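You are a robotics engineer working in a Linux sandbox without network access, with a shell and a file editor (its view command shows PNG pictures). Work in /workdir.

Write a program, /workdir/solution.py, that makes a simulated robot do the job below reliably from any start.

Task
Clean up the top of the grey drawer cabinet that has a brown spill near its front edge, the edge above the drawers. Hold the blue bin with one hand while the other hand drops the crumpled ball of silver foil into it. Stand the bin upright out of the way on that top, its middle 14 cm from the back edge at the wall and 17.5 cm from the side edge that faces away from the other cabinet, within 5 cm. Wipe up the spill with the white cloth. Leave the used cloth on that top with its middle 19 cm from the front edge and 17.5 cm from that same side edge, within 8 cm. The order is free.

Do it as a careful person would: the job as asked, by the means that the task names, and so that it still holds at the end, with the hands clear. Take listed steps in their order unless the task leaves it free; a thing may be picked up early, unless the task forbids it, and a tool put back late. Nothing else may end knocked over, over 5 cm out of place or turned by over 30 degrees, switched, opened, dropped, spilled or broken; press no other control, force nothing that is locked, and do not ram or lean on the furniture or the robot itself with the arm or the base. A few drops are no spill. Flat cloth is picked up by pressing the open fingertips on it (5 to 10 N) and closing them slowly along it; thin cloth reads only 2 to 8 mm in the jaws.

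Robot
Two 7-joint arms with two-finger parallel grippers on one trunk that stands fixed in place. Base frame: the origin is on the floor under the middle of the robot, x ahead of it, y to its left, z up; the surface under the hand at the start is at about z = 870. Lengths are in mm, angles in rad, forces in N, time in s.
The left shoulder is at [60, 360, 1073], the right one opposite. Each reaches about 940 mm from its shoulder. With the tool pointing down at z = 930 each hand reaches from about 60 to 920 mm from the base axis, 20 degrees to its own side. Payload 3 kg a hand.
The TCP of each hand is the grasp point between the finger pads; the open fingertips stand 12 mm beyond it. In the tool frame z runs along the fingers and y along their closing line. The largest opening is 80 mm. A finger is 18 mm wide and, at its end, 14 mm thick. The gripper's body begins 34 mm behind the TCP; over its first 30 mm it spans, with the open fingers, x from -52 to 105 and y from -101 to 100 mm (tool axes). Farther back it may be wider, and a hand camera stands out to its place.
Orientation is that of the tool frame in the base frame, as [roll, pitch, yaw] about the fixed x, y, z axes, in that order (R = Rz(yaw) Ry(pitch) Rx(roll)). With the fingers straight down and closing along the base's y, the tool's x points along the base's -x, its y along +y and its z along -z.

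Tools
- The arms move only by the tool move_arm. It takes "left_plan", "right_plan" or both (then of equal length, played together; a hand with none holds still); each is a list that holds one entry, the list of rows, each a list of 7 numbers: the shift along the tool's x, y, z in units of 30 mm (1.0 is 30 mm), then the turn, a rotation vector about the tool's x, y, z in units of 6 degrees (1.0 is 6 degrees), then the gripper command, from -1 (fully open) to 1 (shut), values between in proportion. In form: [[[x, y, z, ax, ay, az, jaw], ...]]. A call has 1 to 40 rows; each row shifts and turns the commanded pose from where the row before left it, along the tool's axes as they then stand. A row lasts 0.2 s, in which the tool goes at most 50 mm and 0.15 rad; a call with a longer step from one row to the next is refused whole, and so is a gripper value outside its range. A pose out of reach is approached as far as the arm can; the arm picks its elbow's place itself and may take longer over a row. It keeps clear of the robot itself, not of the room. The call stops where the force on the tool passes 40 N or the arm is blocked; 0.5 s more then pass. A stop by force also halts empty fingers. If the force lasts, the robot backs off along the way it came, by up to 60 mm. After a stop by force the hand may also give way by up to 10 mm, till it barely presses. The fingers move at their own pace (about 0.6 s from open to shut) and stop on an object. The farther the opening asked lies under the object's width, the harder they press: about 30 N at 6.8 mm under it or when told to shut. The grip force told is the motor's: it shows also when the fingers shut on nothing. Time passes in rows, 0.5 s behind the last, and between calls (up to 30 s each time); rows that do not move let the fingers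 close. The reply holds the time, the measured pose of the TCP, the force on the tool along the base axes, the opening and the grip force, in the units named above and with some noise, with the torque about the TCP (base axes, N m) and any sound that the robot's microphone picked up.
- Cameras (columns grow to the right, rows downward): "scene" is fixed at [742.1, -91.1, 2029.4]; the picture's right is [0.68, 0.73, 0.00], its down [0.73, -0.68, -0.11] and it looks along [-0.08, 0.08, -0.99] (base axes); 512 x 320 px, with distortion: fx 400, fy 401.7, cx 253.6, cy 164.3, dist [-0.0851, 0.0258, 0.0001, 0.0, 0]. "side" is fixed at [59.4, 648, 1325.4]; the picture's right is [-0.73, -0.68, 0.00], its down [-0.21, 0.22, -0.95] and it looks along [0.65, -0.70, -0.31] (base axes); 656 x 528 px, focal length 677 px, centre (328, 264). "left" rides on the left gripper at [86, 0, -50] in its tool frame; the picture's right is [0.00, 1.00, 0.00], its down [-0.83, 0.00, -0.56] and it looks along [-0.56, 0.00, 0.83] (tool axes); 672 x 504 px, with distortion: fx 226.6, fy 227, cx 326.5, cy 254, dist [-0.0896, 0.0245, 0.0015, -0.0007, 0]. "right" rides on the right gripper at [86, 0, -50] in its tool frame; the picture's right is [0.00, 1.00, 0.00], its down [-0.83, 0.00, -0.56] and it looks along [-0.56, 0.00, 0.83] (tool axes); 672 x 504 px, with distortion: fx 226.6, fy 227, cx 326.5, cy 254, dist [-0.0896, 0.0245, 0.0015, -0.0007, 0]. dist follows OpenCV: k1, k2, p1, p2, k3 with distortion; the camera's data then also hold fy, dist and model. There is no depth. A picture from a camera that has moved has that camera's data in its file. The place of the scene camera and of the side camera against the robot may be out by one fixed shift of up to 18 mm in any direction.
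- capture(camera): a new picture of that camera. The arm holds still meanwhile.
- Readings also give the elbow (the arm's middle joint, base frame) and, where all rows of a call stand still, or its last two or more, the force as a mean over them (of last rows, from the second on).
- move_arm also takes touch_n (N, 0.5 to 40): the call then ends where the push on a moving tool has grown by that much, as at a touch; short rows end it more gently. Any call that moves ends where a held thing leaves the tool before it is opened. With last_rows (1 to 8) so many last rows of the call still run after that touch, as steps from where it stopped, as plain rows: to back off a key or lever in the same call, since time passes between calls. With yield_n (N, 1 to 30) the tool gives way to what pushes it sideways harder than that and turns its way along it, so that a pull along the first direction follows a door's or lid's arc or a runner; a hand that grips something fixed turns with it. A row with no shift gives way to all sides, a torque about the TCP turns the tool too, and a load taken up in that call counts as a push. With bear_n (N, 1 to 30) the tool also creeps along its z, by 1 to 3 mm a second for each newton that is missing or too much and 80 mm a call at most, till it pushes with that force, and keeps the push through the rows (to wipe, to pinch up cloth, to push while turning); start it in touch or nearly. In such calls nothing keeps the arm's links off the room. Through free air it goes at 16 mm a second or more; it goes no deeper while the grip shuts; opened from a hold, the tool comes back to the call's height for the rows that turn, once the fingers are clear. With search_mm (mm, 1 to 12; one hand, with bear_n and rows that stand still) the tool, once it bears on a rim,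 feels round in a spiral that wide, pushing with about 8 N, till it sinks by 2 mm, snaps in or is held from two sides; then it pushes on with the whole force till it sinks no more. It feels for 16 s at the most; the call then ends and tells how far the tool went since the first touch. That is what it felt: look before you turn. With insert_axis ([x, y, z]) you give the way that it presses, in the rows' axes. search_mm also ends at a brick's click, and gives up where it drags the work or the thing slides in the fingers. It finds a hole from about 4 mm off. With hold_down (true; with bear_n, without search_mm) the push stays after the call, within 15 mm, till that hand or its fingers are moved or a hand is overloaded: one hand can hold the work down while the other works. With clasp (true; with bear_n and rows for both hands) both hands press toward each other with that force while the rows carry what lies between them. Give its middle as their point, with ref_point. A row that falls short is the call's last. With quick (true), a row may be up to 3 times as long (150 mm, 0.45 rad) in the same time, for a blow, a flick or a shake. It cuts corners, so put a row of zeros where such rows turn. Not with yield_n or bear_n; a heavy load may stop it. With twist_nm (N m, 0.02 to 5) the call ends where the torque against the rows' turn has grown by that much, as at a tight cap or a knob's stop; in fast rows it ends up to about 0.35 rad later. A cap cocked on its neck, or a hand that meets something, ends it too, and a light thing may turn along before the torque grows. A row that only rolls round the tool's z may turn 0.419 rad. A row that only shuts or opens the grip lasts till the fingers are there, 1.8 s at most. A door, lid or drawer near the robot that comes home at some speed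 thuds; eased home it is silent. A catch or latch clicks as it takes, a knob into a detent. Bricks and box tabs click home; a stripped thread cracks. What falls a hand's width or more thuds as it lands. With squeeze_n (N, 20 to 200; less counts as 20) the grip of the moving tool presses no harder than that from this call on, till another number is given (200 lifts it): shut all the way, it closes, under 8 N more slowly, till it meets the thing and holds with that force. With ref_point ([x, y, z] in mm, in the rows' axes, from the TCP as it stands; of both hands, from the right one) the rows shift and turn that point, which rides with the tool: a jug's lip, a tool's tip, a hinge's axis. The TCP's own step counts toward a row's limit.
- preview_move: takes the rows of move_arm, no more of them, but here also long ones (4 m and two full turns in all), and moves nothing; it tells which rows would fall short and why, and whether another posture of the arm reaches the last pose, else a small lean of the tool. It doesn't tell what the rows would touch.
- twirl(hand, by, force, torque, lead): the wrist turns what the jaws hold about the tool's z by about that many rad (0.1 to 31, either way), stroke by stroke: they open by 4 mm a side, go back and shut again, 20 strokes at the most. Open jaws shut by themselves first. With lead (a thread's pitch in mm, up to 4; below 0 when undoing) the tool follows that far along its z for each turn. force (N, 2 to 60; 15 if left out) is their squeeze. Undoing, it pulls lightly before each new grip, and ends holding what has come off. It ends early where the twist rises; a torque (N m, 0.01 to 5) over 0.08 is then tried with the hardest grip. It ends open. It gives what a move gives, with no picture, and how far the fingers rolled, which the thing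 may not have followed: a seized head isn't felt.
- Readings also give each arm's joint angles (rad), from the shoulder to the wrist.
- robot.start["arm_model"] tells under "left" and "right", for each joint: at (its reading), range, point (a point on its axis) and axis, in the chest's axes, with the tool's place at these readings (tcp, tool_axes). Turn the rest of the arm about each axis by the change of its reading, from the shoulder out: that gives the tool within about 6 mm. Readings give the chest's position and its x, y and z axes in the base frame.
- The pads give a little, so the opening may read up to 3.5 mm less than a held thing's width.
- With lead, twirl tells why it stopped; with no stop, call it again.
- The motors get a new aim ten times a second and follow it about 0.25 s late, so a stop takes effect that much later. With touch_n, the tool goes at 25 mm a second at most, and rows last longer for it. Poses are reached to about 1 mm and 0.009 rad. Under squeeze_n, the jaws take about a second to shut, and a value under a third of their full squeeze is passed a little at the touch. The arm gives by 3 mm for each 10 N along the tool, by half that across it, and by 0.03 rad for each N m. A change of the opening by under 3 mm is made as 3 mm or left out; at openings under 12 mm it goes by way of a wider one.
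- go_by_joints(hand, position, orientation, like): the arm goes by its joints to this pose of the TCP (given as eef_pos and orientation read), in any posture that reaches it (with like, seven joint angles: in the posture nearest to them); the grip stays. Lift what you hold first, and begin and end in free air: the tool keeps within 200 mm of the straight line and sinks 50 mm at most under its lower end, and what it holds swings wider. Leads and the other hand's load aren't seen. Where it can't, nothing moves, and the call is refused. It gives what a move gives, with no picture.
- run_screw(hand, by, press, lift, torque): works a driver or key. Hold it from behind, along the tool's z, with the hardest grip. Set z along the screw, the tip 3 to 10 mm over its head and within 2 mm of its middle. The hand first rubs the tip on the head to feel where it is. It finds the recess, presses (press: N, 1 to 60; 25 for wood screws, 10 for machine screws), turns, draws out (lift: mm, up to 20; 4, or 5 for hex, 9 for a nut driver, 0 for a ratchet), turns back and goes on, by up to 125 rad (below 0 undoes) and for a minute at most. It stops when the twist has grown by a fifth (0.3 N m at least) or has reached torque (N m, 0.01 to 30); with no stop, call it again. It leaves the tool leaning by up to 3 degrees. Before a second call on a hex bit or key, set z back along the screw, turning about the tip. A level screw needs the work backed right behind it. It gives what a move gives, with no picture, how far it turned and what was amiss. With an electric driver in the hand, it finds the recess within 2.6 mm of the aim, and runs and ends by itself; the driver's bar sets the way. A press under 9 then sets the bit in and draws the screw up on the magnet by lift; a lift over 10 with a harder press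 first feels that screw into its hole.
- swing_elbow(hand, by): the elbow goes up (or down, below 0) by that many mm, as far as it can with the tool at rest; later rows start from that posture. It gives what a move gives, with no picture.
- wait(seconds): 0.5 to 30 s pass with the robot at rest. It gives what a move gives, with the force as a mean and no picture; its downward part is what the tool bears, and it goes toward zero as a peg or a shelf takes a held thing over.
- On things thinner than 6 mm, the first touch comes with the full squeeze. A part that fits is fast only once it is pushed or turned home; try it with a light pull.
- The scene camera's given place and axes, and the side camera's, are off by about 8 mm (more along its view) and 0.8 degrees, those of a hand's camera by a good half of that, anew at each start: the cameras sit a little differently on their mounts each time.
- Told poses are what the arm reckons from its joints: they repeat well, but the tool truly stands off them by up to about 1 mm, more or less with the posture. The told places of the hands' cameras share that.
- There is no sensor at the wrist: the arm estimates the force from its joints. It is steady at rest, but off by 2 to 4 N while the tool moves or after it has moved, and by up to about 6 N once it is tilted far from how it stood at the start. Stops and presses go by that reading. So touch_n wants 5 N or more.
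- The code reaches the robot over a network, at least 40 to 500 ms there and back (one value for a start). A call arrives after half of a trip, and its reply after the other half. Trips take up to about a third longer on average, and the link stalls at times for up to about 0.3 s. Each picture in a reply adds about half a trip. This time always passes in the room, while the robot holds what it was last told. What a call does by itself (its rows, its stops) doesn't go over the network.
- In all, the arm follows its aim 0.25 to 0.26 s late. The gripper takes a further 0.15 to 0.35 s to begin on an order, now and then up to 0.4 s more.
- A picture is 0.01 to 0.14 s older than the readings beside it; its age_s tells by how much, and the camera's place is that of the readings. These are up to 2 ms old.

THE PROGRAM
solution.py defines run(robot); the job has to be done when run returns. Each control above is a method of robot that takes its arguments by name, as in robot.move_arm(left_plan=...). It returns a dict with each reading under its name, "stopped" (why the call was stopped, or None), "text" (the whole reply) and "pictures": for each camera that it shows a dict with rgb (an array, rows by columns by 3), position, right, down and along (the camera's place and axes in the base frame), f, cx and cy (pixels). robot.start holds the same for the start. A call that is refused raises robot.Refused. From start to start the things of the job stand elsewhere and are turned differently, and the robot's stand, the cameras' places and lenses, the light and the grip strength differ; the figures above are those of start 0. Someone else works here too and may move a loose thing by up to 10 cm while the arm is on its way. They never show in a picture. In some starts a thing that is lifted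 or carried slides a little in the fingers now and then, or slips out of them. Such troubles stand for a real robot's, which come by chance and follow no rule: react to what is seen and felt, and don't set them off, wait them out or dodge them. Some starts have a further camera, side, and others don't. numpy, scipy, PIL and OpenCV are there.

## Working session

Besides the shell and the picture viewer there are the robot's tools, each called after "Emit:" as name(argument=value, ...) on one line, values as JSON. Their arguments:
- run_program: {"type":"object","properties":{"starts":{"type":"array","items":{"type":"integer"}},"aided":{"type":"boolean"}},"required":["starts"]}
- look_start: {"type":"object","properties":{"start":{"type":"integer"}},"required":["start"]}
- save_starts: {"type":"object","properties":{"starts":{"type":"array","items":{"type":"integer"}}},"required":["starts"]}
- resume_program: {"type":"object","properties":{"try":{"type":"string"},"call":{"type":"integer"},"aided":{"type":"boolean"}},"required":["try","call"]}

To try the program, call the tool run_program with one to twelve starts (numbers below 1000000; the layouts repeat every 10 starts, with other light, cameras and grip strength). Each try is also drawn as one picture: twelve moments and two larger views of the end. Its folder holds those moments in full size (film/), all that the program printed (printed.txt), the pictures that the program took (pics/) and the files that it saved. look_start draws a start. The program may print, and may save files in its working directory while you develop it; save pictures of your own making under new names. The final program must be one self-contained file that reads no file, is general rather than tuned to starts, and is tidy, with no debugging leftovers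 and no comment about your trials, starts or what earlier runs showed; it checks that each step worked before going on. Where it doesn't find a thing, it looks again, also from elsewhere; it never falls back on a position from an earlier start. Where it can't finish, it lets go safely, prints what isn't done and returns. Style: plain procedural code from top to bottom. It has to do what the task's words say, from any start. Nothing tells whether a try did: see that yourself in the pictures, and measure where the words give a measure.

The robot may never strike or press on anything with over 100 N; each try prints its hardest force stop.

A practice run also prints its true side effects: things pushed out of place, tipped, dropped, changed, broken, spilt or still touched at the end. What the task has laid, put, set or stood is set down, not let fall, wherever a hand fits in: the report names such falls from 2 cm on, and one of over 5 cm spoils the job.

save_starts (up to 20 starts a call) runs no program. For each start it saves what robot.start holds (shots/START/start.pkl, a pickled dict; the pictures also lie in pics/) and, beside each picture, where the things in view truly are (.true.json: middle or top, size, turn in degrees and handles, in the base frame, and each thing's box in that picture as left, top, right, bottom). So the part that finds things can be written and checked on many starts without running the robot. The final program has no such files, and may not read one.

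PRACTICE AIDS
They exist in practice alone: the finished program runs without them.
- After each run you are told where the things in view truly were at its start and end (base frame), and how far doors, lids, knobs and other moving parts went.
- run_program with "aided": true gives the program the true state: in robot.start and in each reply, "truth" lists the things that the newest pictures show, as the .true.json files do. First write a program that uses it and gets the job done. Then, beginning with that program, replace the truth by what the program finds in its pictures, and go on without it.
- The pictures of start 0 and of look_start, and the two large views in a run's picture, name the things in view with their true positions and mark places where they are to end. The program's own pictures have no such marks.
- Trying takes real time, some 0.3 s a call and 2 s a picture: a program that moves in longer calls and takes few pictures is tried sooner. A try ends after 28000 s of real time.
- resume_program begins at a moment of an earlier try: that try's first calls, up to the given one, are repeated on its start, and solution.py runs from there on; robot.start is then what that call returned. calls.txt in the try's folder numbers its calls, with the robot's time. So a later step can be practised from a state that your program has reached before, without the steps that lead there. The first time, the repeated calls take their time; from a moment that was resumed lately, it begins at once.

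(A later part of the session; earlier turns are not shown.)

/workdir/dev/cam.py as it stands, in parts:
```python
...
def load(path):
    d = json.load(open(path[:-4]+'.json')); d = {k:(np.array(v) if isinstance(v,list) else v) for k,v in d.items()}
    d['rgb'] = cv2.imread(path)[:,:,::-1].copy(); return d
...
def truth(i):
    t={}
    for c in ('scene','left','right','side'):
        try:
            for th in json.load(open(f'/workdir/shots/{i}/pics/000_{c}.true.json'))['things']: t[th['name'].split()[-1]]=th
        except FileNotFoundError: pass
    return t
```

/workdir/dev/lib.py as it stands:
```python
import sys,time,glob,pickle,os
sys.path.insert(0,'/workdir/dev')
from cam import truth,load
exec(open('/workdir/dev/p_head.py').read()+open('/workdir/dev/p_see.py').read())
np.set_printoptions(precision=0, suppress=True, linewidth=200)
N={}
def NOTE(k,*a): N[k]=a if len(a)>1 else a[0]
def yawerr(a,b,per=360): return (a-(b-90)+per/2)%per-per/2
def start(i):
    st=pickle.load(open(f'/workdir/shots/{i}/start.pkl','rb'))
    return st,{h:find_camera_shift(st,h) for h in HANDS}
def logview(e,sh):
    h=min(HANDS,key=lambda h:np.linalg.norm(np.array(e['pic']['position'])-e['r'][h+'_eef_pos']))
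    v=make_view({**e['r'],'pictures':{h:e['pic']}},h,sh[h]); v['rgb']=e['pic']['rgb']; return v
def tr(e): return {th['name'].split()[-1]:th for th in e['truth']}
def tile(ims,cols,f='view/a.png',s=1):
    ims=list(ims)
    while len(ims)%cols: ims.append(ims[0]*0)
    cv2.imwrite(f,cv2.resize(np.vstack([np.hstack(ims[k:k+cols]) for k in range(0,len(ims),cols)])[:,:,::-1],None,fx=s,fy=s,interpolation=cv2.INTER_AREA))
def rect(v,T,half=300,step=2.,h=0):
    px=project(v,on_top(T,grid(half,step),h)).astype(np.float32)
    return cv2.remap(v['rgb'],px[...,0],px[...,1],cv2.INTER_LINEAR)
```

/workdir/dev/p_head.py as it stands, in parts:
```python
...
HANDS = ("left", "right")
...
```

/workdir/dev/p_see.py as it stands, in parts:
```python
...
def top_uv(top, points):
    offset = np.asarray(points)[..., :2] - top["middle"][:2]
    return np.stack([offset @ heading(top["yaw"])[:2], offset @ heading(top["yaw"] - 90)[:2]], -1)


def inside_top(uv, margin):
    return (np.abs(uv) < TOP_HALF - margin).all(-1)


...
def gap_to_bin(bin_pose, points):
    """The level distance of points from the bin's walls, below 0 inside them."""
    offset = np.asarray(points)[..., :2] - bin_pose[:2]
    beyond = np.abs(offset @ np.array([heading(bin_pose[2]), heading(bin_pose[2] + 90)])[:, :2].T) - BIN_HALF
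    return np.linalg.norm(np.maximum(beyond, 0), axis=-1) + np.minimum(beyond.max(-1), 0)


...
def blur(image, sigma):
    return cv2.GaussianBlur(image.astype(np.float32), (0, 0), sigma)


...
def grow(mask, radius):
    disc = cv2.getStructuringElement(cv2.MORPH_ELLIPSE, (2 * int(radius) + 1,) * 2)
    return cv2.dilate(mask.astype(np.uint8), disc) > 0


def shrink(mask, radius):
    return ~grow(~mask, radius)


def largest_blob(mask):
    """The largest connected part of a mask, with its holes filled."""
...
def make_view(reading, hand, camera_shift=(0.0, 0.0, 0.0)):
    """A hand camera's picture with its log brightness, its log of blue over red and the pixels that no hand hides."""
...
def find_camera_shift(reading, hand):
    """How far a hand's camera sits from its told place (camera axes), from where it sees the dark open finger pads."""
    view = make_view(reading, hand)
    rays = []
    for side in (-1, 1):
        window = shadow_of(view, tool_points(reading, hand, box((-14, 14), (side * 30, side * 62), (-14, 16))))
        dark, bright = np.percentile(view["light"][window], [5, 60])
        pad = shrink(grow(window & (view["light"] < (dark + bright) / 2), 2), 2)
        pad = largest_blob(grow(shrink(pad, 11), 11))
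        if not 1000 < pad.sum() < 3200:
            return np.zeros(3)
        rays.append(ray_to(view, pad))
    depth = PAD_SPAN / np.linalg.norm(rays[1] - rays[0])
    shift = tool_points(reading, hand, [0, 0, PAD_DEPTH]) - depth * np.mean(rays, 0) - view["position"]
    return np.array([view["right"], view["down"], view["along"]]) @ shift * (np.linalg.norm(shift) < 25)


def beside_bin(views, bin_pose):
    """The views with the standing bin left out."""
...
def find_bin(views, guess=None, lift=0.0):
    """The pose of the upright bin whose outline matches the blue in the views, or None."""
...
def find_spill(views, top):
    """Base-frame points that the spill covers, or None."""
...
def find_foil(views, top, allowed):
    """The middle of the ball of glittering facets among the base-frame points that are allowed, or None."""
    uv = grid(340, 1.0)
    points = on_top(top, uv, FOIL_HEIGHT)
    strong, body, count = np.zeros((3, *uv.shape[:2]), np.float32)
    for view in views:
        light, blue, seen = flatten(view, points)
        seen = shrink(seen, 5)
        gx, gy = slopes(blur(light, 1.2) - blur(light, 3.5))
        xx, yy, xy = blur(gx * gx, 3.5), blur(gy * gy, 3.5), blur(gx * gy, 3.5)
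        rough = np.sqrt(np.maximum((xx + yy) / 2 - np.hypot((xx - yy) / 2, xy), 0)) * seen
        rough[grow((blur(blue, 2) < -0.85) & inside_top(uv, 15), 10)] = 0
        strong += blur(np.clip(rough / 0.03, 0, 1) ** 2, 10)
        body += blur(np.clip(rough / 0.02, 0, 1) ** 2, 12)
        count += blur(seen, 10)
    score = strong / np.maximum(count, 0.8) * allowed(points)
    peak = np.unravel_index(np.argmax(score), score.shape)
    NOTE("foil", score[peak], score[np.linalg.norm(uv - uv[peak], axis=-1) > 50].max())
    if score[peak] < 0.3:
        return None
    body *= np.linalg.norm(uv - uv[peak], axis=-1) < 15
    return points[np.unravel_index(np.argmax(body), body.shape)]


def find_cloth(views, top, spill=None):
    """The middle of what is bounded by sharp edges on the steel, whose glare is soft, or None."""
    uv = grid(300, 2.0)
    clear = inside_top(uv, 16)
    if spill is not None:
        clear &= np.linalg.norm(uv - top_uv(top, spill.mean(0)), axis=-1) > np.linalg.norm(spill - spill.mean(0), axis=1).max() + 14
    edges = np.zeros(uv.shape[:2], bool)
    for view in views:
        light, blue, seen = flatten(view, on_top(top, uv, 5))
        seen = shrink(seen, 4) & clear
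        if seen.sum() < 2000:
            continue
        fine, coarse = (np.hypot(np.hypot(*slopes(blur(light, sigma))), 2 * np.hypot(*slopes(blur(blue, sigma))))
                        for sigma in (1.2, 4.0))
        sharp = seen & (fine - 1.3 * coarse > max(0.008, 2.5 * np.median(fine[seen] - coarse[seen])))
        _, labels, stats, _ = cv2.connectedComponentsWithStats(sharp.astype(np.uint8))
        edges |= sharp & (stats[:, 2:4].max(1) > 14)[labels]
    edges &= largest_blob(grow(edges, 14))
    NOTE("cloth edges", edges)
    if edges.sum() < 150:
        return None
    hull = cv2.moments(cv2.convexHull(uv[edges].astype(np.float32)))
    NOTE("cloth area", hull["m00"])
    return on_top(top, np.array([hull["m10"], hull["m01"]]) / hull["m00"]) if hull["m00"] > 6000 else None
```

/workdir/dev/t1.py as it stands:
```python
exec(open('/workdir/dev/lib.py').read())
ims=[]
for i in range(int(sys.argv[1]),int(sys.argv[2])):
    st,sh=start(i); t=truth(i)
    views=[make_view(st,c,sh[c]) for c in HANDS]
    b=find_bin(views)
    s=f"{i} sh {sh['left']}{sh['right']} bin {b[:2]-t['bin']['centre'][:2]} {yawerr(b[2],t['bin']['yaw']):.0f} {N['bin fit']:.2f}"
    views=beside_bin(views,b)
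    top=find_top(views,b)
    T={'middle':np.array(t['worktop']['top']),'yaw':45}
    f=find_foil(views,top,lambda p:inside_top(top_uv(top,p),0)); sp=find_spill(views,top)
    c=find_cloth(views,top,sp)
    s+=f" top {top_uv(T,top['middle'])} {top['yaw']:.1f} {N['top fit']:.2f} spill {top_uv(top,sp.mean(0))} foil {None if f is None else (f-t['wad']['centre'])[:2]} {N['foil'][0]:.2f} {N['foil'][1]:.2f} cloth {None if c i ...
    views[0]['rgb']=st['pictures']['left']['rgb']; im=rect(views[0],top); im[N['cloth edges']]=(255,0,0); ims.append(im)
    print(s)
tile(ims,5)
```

View /workdir/view/a.png

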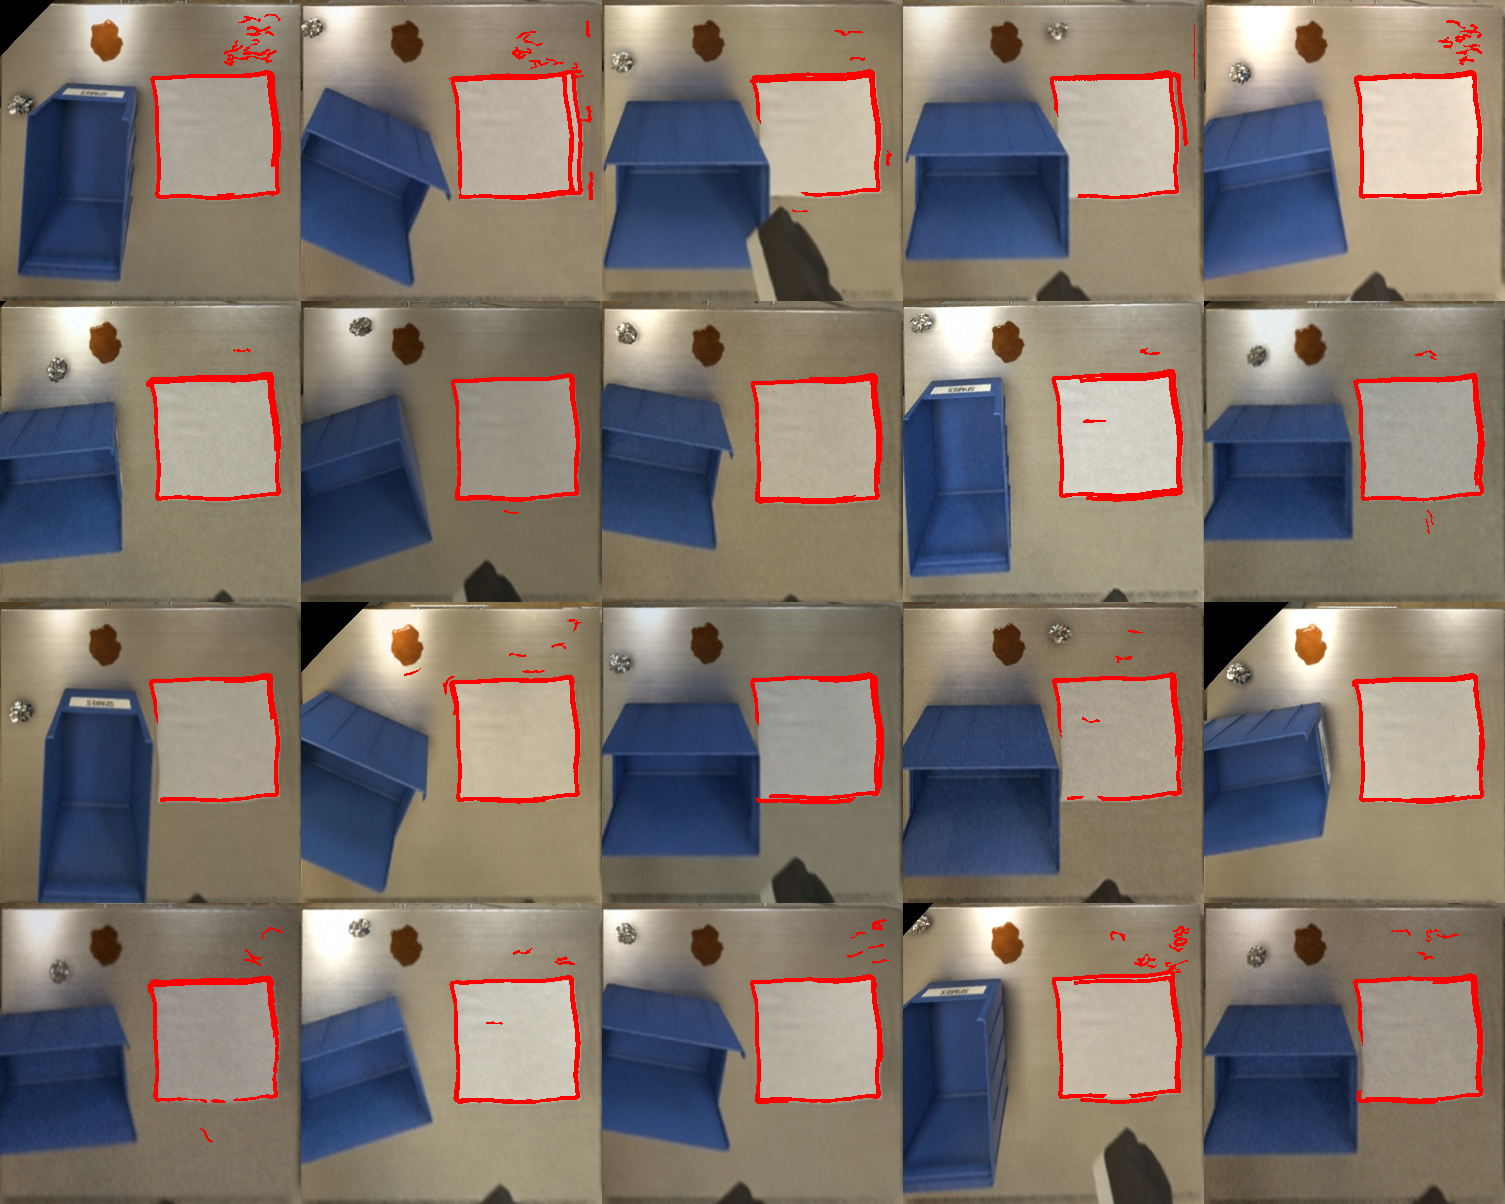

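```bash
cd /workdir; python3 - <<'E'
s=open('dev/p_see.py').read()
s=s.replace('''        pad = shrink(grow(window & (view["light"] < (dark + bright) / 2), 2), 2)
        pad = largest_blob(grow(shrink(pad, 11), 11))
''','''        pad = largest_blob(window & (blur(view["light"], 1.5) < 0.45 * dark + 0.55 * bright))
        pad = largest_blob(grow(shrink(pad, 11), 11))
''')
s=s.replace('''        sharp = seen & (fine - 1.3 * coarse > max(0.008, 2.5 * np.median(fine[seen] - coarse[seen])))
        _, labels, stats, _ = cv2.connectedComponentsWithStats(sharp.astype(np.uint8))
        edges |= sharp & (stats[:, 2:4].max(1) > 14)[labels]
    edges &= largest_blob(grow(edges, 14))
''','''        grain = cv2.medianBlur(np.clip(fine * 4000, 0, 255).astype(np.uint8), 31) / 4000
        sharp = seen & (fine - 1.3 * coarse > 0.006) & (fine > 0.01 + 2 * grain)
        _, labels, stats, _ = cv2.connectedComponentsWithStats(sharp.astype(np.uint8))
        edges |= sharp & (stats[:, 2:4].max(1) > 14)[labels]
    edges &= largest_blob(grow(edges, 12))
''')
open('dev/p_see.py','w').write(s)
E
python3 dev/t1.py 0 40 | awk '{print}' | sed 's/spill.*\] foil/foil/' ; cat > dev/t4.py <<'E'
exec(open('/workdir/dev/lib.py').read())
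ims=[]
for i in range(20,30):
    L=pickle.load(open(f'runs/008_start{i}/log.pkl','rb')); st,sh=start(i)
    s=f'{i}'; T={'middle':np.array(truth(i)['worktop']['top']),'yaw':45}
    sp=find_spill([make_view(st,c,sh[c]) for c in HANDS],T)
    for e in L:
        if e['pic']['rgb'].shape[1]!=672: continue
        t=tr(e); v=logview(e,sh); b=np.array([*t['bin']['centre'][:2],t['bin']['yaw']-90]) if 'bin' in t else None
        if e['tag'] in ('survey','foil160','foil60','stood'):
            if e['tag']=='stood':
                b=find_bin([v]); f=find_foil([v],T,lambda p:gap_to_bin(b,p)<-12)
            else: f=find_foil(beside_bin([v],b),T,lambda p:inside_top(top_uv(T,p),0))
            s+=f" | {e['tag']} "+(f"{(f-t['wad']['centre'])[:2]} " if f is not None and 'wad' in t else f"{f} {'wad' in t} ")+f"{N['foil'][0]:.2f} {N['foil'][1]:.2f}"
        if e['tag'] in ('survey2','cloth'):
            c=find_cloth(beside_bin([v],b),T,sp); s+=f" | c {None if c is None else (c-t['cloth']['centre'])[:2]}"
            im=rect(v,T); im[N['cloth edges']]=(255,0,0); ims.append(im)
    print(s)
tile(ims,6,'view/b.png')
E
python3 dev/t4.py
```

```text
0 sh [ 1. -2. -2.][ 4.  4. 14.] bin [-1. -2.] 0 0.04 top [-3.  6.] 45.2 0.49 foil [-4. -3.] 0.84 0.32 cloth [-1. -4.] 62964
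1 sh [ 2. -3.  1.][ 1. -1.  8.] bin [ 3. -1.] 2 0.06 top [-1.  1.] 45.0 0.41 foil [ 8. -3.] 0.84 0.16 cloth [6. 2.] 65824
2 sh [-5.  1. -4.][ 4. -2. 10.] bin [-2. -2.] -0 0.07 top [-3. -0.] 44.8 0.47 foil [2. 1.] 0.62 0.16 cloth [-4. 16.] 54508
3 sh [  9.  -3. -11.][2. 3. 3.] bin [ 0. -4.] -0 0.05 top [-0.  3.] 44.8 0.46 foil None 0.28 0.13 cloth [-11.  37.] 74950
4 sh [8. 2. 0.][ 2.  1. -4.] bin [-5. -1.] -0 0.04 top [-7. -1.] 45.0 0.43 foil [-4. -1.] 0.58 0.14 cloth [-11.  -4.] 61668
5 sh [ 3. -0.  0.][-0. -3.  3.] bin [ 4. -1.] -0 0.03 top [2. 4.] 45.0 0.48 foil [ 3. -1.] 0.70 0.16 cloth [ 1. -1.] 63930
6 sh [ 2. -2. -5.][ -3.  -0. -11.] bin [-2.  1.] -1 0.04 top [-2. -5.] 45.2 0.45 foil [-4. -0.] 0.69 0.15 cloth [-9. -2.] 61998
7 sh [1. 0. 3.][-3. -2.  6.] bin [-3. -0.] 1 0.05 top [-3. -6.] 45.2 0.43 foil [-3.  2.] 0.68 0.10 cloth [-6. -1.] 64316
8 sh [-1.  2.  5.][ 0. -5. -6.] bin [-1.  1.] 0 0.05 top [-2.  4.] 44.2 0.43 foil [6. 1.] 0.83 0.19 cloth [-3. -2.] 63652
9 sh [ 0. -2.  6.][ 3. -5. -4.] bin [0. 2.] -0 0.05 top [-1. -5.] 45.0 0.53 foil [-0.  0.] 0.49 0.17 cloth [-5.  5.] 60970
10 sh [-0.  0. 16.][-3.  3.  3.] bin [-1. -1.] 0 0.04 top [-3. -0.] 44.5 0.51 foil [-3. -2.] 0.76 0.15 cloth [-3. -1.] 61210
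11 sh [ 2. -1.  4.][ 1. -1.  5.] bin [0. 0.] 0 0.03 top [-2. -1.] 45.2 0.46 foil [-2. -3.] 0.68 0.17 cloth [-6. -1.] 62182
12 sh [ 0. -1. -8.][ 1. -2. -5.] bin [0. 1.] 1 0.05 top [ 4. -1.] 45.0 0.49 foil [1. 2.] 0.67 0.15 cloth [-1.  3.] 65450
13 sh [ 4. -6.  1.][0. 3. 5.] bin [-1.  0.] -0 0.04 top [-4. -3.] 44.8 0.48 foil [-5. -1.] 0.56 0.21 cloth [-7.  4.] 59914
14 sh [ 4. -2.  7.][-1. -2.  7.] bin [1. 1.] -0 0.03 top [0. 1.] 44.8 0.50 foil [2. 0.] 0.77 0.14 cloth [ 1. -2.] 63706
15 sh [0. 6. 6.][-0. -1.  9.] bin [-1. -0.] 1 0.04 top [-3. -3.] 44.8 0.44 foil [-3.  2.] 0.51 0.15 cloth [-8. -2.] 62856
16 sh [ -5.   2. -10.][-1.  6. -1.] bin [ 0. -1.] -1 0.03 top [0. 1.] 45.0 0.47 foil [-0. -2.] 0.67 0.23 cloth [-2. -4.] 63412
17 sh [2. 3. 4.][ 1. -0.  7.] bin [2. 0.] 1 0.03 top [ 2. -2.] 45.0 0.47 foil [2. 1.] 0.74 0.11 cloth [-2.  1.] 64140
18 sh [-1.  8. -2.][ 4. -4. -5.] bin [-1. -3.] 1 0.04 top [-5.  5.] 44.5 0.42 foil [5. 0.] 0.84 0.16 cloth [-5. -4.] 63362
19 sh [ -1.  -4. -10.][-2.  1.  1.] bin [-1. -5.] 0 0.03 top [-3.  2.] 45.2 0.50 foil [ 1. -4.] 0.59 0.17 cloth [-6. -5.] 63790
20 sh [ 6.  2. -5.][-0. -2.  4.] bin [-1.  0.] -0 0.05 top [1. 2.] 44.8 0.48 foil [0. 2.] 0.79 0.23 cloth [7. 2.] 67522
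21 sh [ 3.  2. -4.][-1.  3.  0.] bin [-4. -0.] 0 0.05 top [-3. -5.] 45.0 0.43 foil [-5.  1.] 0.84 0.18 cloth [-7.  2.] 63106
22 sh [-2.  1. -2.][ 8. -4. -6.] bin [-1.  1.] 1 0.07 top [-2.  1.] 45.0 0.49 foil [1. 3.] 0.70 0.13 cloth [-9.  3.] 62778
23 sh [0. 3. 5.][-0.  2.  1.] bin [-1. -4.] -0 0.04 top [-3.  2.] 45.2 0.52 foil [-5. -6.] 0.35 0.18 cloth [-4. -6.] 61896
24 sh [3. 4. 1.][  3.   1. -12.] bin [-1. -2.] 0 0.04 top [-2. -3.] 45.5 0.46 foil [-0. -2.] 0.87 0.31 cloth [-5. -1.] 63366
25 sh [0. 1. 5.][ 5. -4. -1.] bin [-2. -4.] 2 0.05 top [-5.  3.] 44.8 0.47 foil [-3. -2.] 0.48 0.12 cloth [-4. -5.] 63074
26 sh [-3.  1. -1.][-0. -1.  2.] bin [1. 1.] 1 0.06 top [ 2. -1.] 45.5 0.43 foil [-3. -1.] 0.49 0.09 cloth [-5.  2.] 64676
27 sh [ 4. -6. -7.][-3. -5. -7.] bin [ 1. -2.] 0 0.04 top [1. 4.] 44.8 0.47 foil [ 3. -1.] 0.62 0.06 cloth [-0. -4.] 64512
28 sh [-1.  3. -9.][-1. -4. -4.] bin [-3.  0.] 1 0.04 top [-4. -3.] 45.0 0.48 foil [4. 3.] 0.89 0.15 cloth [1. 6.] 67398
29 sh [ 0.  1. -2.][-1.  6. -5.] bin [ 0. -1.] -0 0.05 top [-0.  0.] 44.8 0.45 foil [ 2. -0.] 0.63 0.22 cloth [-2.  3.] 65158
30 sh [ 2. -1.  6.][ 1.  4. -5.] bin [-1.  3.] 0 0.06 top [ 0. -1.] 45.0 0.56 foil [-5.  0.] 0.64 0.15 cloth [-4. -1.] 62220
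31 sh [-1. -5.  3.][ 4. -5. -3.] bin [ 1. -0.] 0 0.03 top [3. 2.] 45.0 0.48 foil [ 1. -1.] 0.91 0.15 cloth [0. 0.] 64370
32 sh [ 2.  5. -8.][-4.  4.  1.] bin [-1. -2.] -1 0.06 top [-2.  1.] 44.5 0.46 foil [-2. -1.] 0.73 0.20 cloth [-6. -5.] 64604
33 sh [-0.  0. -2.][ 2.  1. -1.] bin [1. 1.] 0 0.04 top [ 2. -1.] 45.5 0.50 foil [-3.  4.] 0.69 0.21 cloth [-1.  4.] 64262
34 sh [-1.  2.  1.][ 3. -2.  8.] bin [ 0. -2.] -1 0.05 top [-3.  2.] 45.0 0.51 foil [-1. -3.] 0.79 0.24 cloth [-4. -5.] 62722
35 sh [0. 7. 2.][-3.  4. -1.] bin [-3. -4.] -0 0.04 top [-9.  1.] 44.5 0.44 foil [-4. -3.] 0.62 0.18 cloth [-7. -7.] 62972
36 sh [-0. -1.  6.][ 2. -2. -5.] bin [2. 1.] -1 0.04 top [ 3. -1.] 44.8 0.46 foil [-0.  1.] 0.67 0.16 cloth [-4.  4.] 63644
37 sh [ -3.  -3. -11.][ 1.  0. -8.] bin [-0. -1.] -1 0.03 top [ 0. -0.] 45.0 0.45 foil [-1. -2.] 0.67 0.14 cloth [-1. -2.] 63190
38 sh [ 5. -1. -1.][4. 1. 1.] bin [-2. -2.] 0 0.04 top [-5.  1.] 44.8 0.44 foil [-1. -0.] 0.73 0.13 cloth [-9. -4.] 62766
39 sh [0. 1. 8.][-7.  3.  9.] bin [-2. -1.] 0 0.03 top [-2. -2.] 45.2 0.48 foil [-3.  5.] 0.84 0.32 cloth [-7. -3.] 62932Traceback (most recent call last):
  File "/workdir/dev/t4.py", line 9, in <module>
    t=tr(e); v=logview(e,sh); b=np.array([*t['bin']['centre'][:2],t['bin']['yaw']-90]) if 'bin' in t else None
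               ~~~~~~~^^^^^^
  File "<string>", line 13, in logview
  File "<string>", line 13, in <lambda>
KeyError: 'left_eef_pos'
```

View /workdir/view/b.png

```text
The path /workdir/view/b.png does not exist. Please provide a valid path.
```

```bash
cd /workdir; python3 - <<'E'
import pickle
L=pickle.load(open('runs/008_start20/log.pkl','rb'))
print(L[0]['r'], {k:v for k,v in L[0]['pic'].items() if k!='rgb'})
E
cat runs/008_start20/calls.txt | head -12; head -c 1200 runs/008_start20/printed.txt
```

```text
{'stopped': None, 'text': 'taken', 'taken': ''} {'position': array([ 602.4,  275. , 1299.9]), 'right': array([ 0.7084,  0.7058, -0.0042]), 'down': array([ 0.5878, -0.5866,  0.5571]), 'along': array([ 0.3908, -0.3972, -0.8304]), 'f': 226.6, 'cx': 326.5, 'cy': 254.0, 'fy': 227.0, 'dist': array([-0.0896,  0.0245,  0.0015, -0.0007,  0.    ]), 'model': 'radial', 'age_s': 0.093}
1 2.1 s move_arm
2 4.3 s move_arm
3 4.6 s capture
4 5.1 s capture
5 5.6 s capture
6 8.3 s move_arm
7 11.6 s move_arm
8 11.9 s capture
9 13.7 s move_arm
10 14.0 s capture
11 15.4 s move_arm
12 15.7 s capture
move: t=2.1 right p=[ 602.7 -115.1 1250.8] o=[-179.8   -0.1 -135.1] F=[-0.2 -1.2  0.6] T=[0.08, 0.09, 0.07] w=80.0 g=0.0 q=[0.223, 0.136, 0.223, 1.438, -0.033, 1.571, -0.339] stop=None
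move: t=4.3 left p=[ 663.1  214.1 1250. ] o=[-179.8   -0.3  134.7] F=[-1.7  1.7 -0.1] T=[-0.08, -0.08, -0.09] w=80.0 g=0.0 q=[0.143, 0.236, 0.115, 1.3, -0.028, 1.614, -0.538] stop=None
move: t=8.3 right p=[ 487.8 -260.3 1249. ] o=[-179.9    0.  -134.7] F=[ 0.3 -0.2  0.5] T=[-0.07, 0.04, -0.01] w=80.0 g=0.1 q=[0.122, -0.372, 0.087, 2.002, 0.03, 1.508, -0.59] stop=None
move: t=11.6 left p=[ 504.   -68.8 1042. ] o=[-179.7    0.2 -137.5] F=[-0.4  0.7  0.4] T=[-0.04, 0.03, 0.0] w=80.0 g=0.1 q=[0.538, 0.237, 0.25, 1.845, -0.07, 1.063, 1.557] stop=None
move: t=13.7 left p=[503.6 -68.2 943.7] o=[-179.6    0.1 -137.7] F=[-1.1  2.3 -0.4] T=[-0.15, -0.01, 0.02] w=80.0 g=0.0 q=[0.548, 0.354, 0.234, 1.948, -0.11, 0.845, 1.578] stop=None
move: t=15.4 left p=[502.3 -67.4 908.5] o=[-179.6    0.1 -137.8] F=[-0.2  0.4  0.1] T=[-0.07, -0.1, 0.01] w=80.0 g=0.0 q=[0.557, 0.408, 0.222, 1.969, -0.129, 0.771, 1.59] stop=None
move: t=17.5 left p=[502.9 -68.4 886.5] o=[-179.6    0.1 -137.8] F=[-1.6  1.7  1.4] T=[-0.1, -0.14, 
```

```bash
cd /workdir; python3 - <<'E'
s=open('dev/lib.py').read()
old=s[s.index('def logview'):s.index('def tr(e)')]
new='''def oldview(e,sh,h):
    p=e['pic']; C=np.array([p['right'],p['down'],p['along']]).T
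    Rt=C@np.array([[0,1,0],[-.828,0,-.561],[-.561,0,.828]])
    o='left' if h=='right' else 'right'
    r={h+'_eef_pos':p['position']-Rt@[86,0,-50],h+'_orientation':Rotation.from_matrix(Rt).as_euler('xyz'),h+'_grip_width':80,o+'_eef_pos':[0,0,5000],o+'_orientation':[0,0,0],o+'_grip_width':80,'pictures':{h:p}}
    v=make_view(r,h,sh[h]); v['rgb']=p['rgb']; return v
'''
open('dev/lib.py','w').write(s.replace(old,new))
s=open('dev/t4.py').read()
s=s.replace("    for e in L:","    for k,e in enumerate(L):").replace("v=logview(e,sh)","v=oldview(e,sh,'right' if e['tag'] in('bin200','bin70','held','dropped','stood') or (e['tag'].startswith('survey') and L[k-1]['tag']==e['tag'] and k) else 'left')")
open('dev/t4.py','w').write(s)
E
python3 dev/t4.py
```

```text
20 | survey [262. 515.] 0.32 0.18 | survey [2. 1.] 0.65 0.26 | foil160 [0. 2.] 0.92 0.10 | foil60 [1. 1.] 0.94 0.28 | stood [-1. -1.] 0.87 0.16 | c [ 2. -1.] | c [3. 1.] | c [4. 1.]
21 | survey [-5.  3.] 0.84 0.33 | survey [-5. -1.] 0.78 0.31 | foil160 [-4.  1.] 0.93 0.46 | foil60 [-4.  1.] 0.95 0.23 | stood [-3.  0.] 0.89 0.10 | c [-5.  2.] | c [51. 16.] | c [-6.  1.]
22 | survey [-2.  8.] 0.77 0.25 | survey [ 2. -1.] 0.85 0.27 | foil160 [0. 3.] 0.92 0.50 | foil60 [-1.  1.] 0.96 0.86 | stood None True 0.24 0.04 | c [-2.  8.] | c [17. 39.] | c [-7.  6.]
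23 | survey [-3. -1.] 0.80 0.31 | survey None True 0.26 0.12 | foil160 [-3. -2.] 0.89 0.37 | foil60 [-1. -2.] 0.92 0.26 | stood [3. 1.] 0.89 0.21 | c [-5. -3.] | c [22. 30.] | c [-4. -2.]
24 | survey [-4. -1.] 0.80 0.35 | survey [1. 0.] 0.68 0.21 | foil160 [-2. -1.] 0.89 0.69 | foil60 [-1. -1.] 0.94 0.43 | stood [3. 3.] 0.90 0.05 | c [-4.  2.] | c [13. 38.] | c [-3.  1.]
25 | survey [-4.  0.] 0.59 0.35 | survey [ 2. -3.] 0.40 0.20 | foil160 [-2. -1.] 0.90 0.63 | foil60 [-1. -1.] 0.93 0.33 | stood [-3. -1.] 0.92 0.15 | c [-4. -1.] | c [20. 30.] | c [-6. -2.]
26 | survey [1. 0.] 0.66 0.20 | survey [-7.  0.] 0.48 0.32 | foil160 [-2.  0.] 0.89 0.37 | foil60 [-2.  0.] 0.94 0.35 | stood [-1. -1.] 0.92 0.21 | c [-2.  2.] | c [20. 34.] | c [-2.  1.]
27 | survey [4. 6.] 0.68 0.23 | survey [4. 0.] 0.78 0.19 | foil160 [1. 1.] 0.84 0.40 | foil60 [1. 1.] 0.93 0.36 | stood [ 1. -2.] 0.93 0.14 | c [ 1. -2.] | c [24. 31.] | c [3. 0.]
28 | survey [-1.  7.] 0.72 0.24 | survey [-2. -5.] 0.80 0.20 | foil160 [-3.  3.] 0.88 0.40 | foil60 [-3.  2.] 0.93 0.11 | stood [ 0. -2.] 0.87 0.08 | c [-4.  1.] | c [52. 17.] | c [-4.  1.]
29 | survey [-3.  4.] 0.81 0.33 | survey [ 2. -0.] 0.43 0.26 | foil160 [-1.  2.] 0.87 0.40 | foil60 [-1.  2.] 0.92 0.43 | stood [-0.  2.] 0.67 0.15 | c [-4. -0.] | c [21. 37.] | c [-6.  1.]
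```

View /workdir/view/b.png

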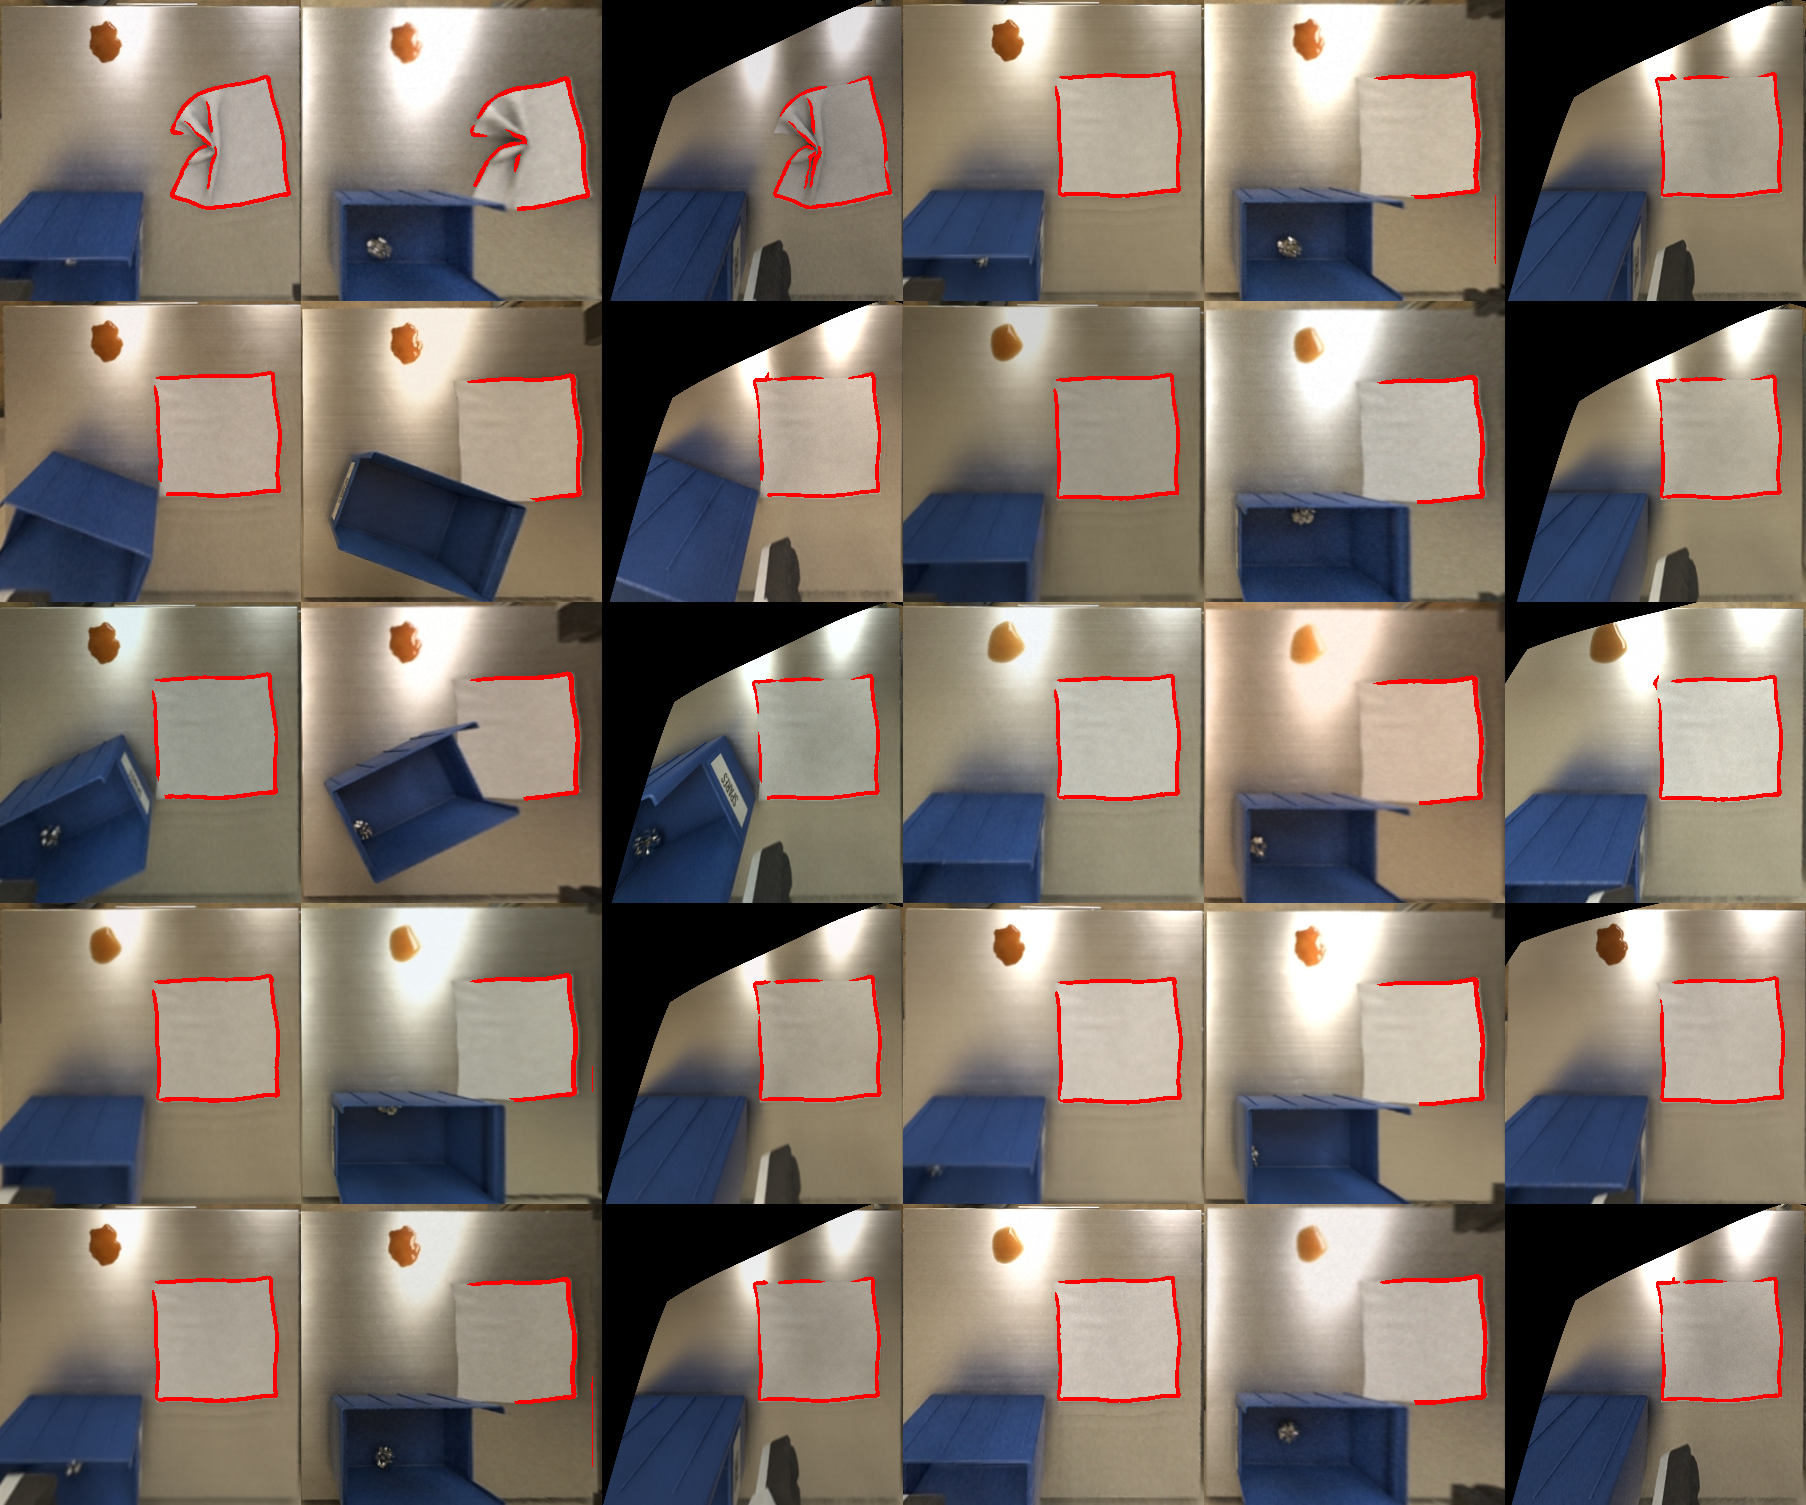

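```bash
cd /workdir; sed -i 's/NOTE("foil", score\[peak\], score\[np.linalg.norm(uv - uv\[peak\], axis=-1) > 50\].max())/NOTE("foil", score[peak], score[np.linalg.norm(uv - uv[peak], axis=-1) > 50].max()); NOTE("foil map", score)/' dev/p_see.py; cat > dev/t9.py <<'E'
exec(open('/workdir/dev/lib.py').read())
ims=[]
for i in (21,22,24,25,29):
    L=pickle.load(open(f'runs/008_start{i}/log.pkl','rb')); st,sh=start(i)
    T={'middle':np.array(truth(i)['worktop']['top']),'yaw':45}
    for k,e in enumerate(L):
        if k==0 or e['tag'] in ('foil160','foil60'):
            t=tr(e); v=oldview(e,sh,'left'); b=np.array([*t['bin']['centre'][:2],t['bin']['yaw']-90])
            f=find_foil(beside_bin([v],b),T,lambda p:inside_top(top_uv(T,p),0))
            im=rect(v,T,340,1.,14)
            for lv,c in((.2,(0,255,0)),(.4,(255,0,0))): cv2.drawContours(im,cv2.findContours((N['foil map']>lv).astype(np.uint8),cv2.RETR_LIST,cv2.CHAIN_APPROX_NONE)[0],-1,c,2)
            ims.append(im)
tile(ims,5,s=.5)
E
python3 dev/t9.py
```

```text
(no output)
```

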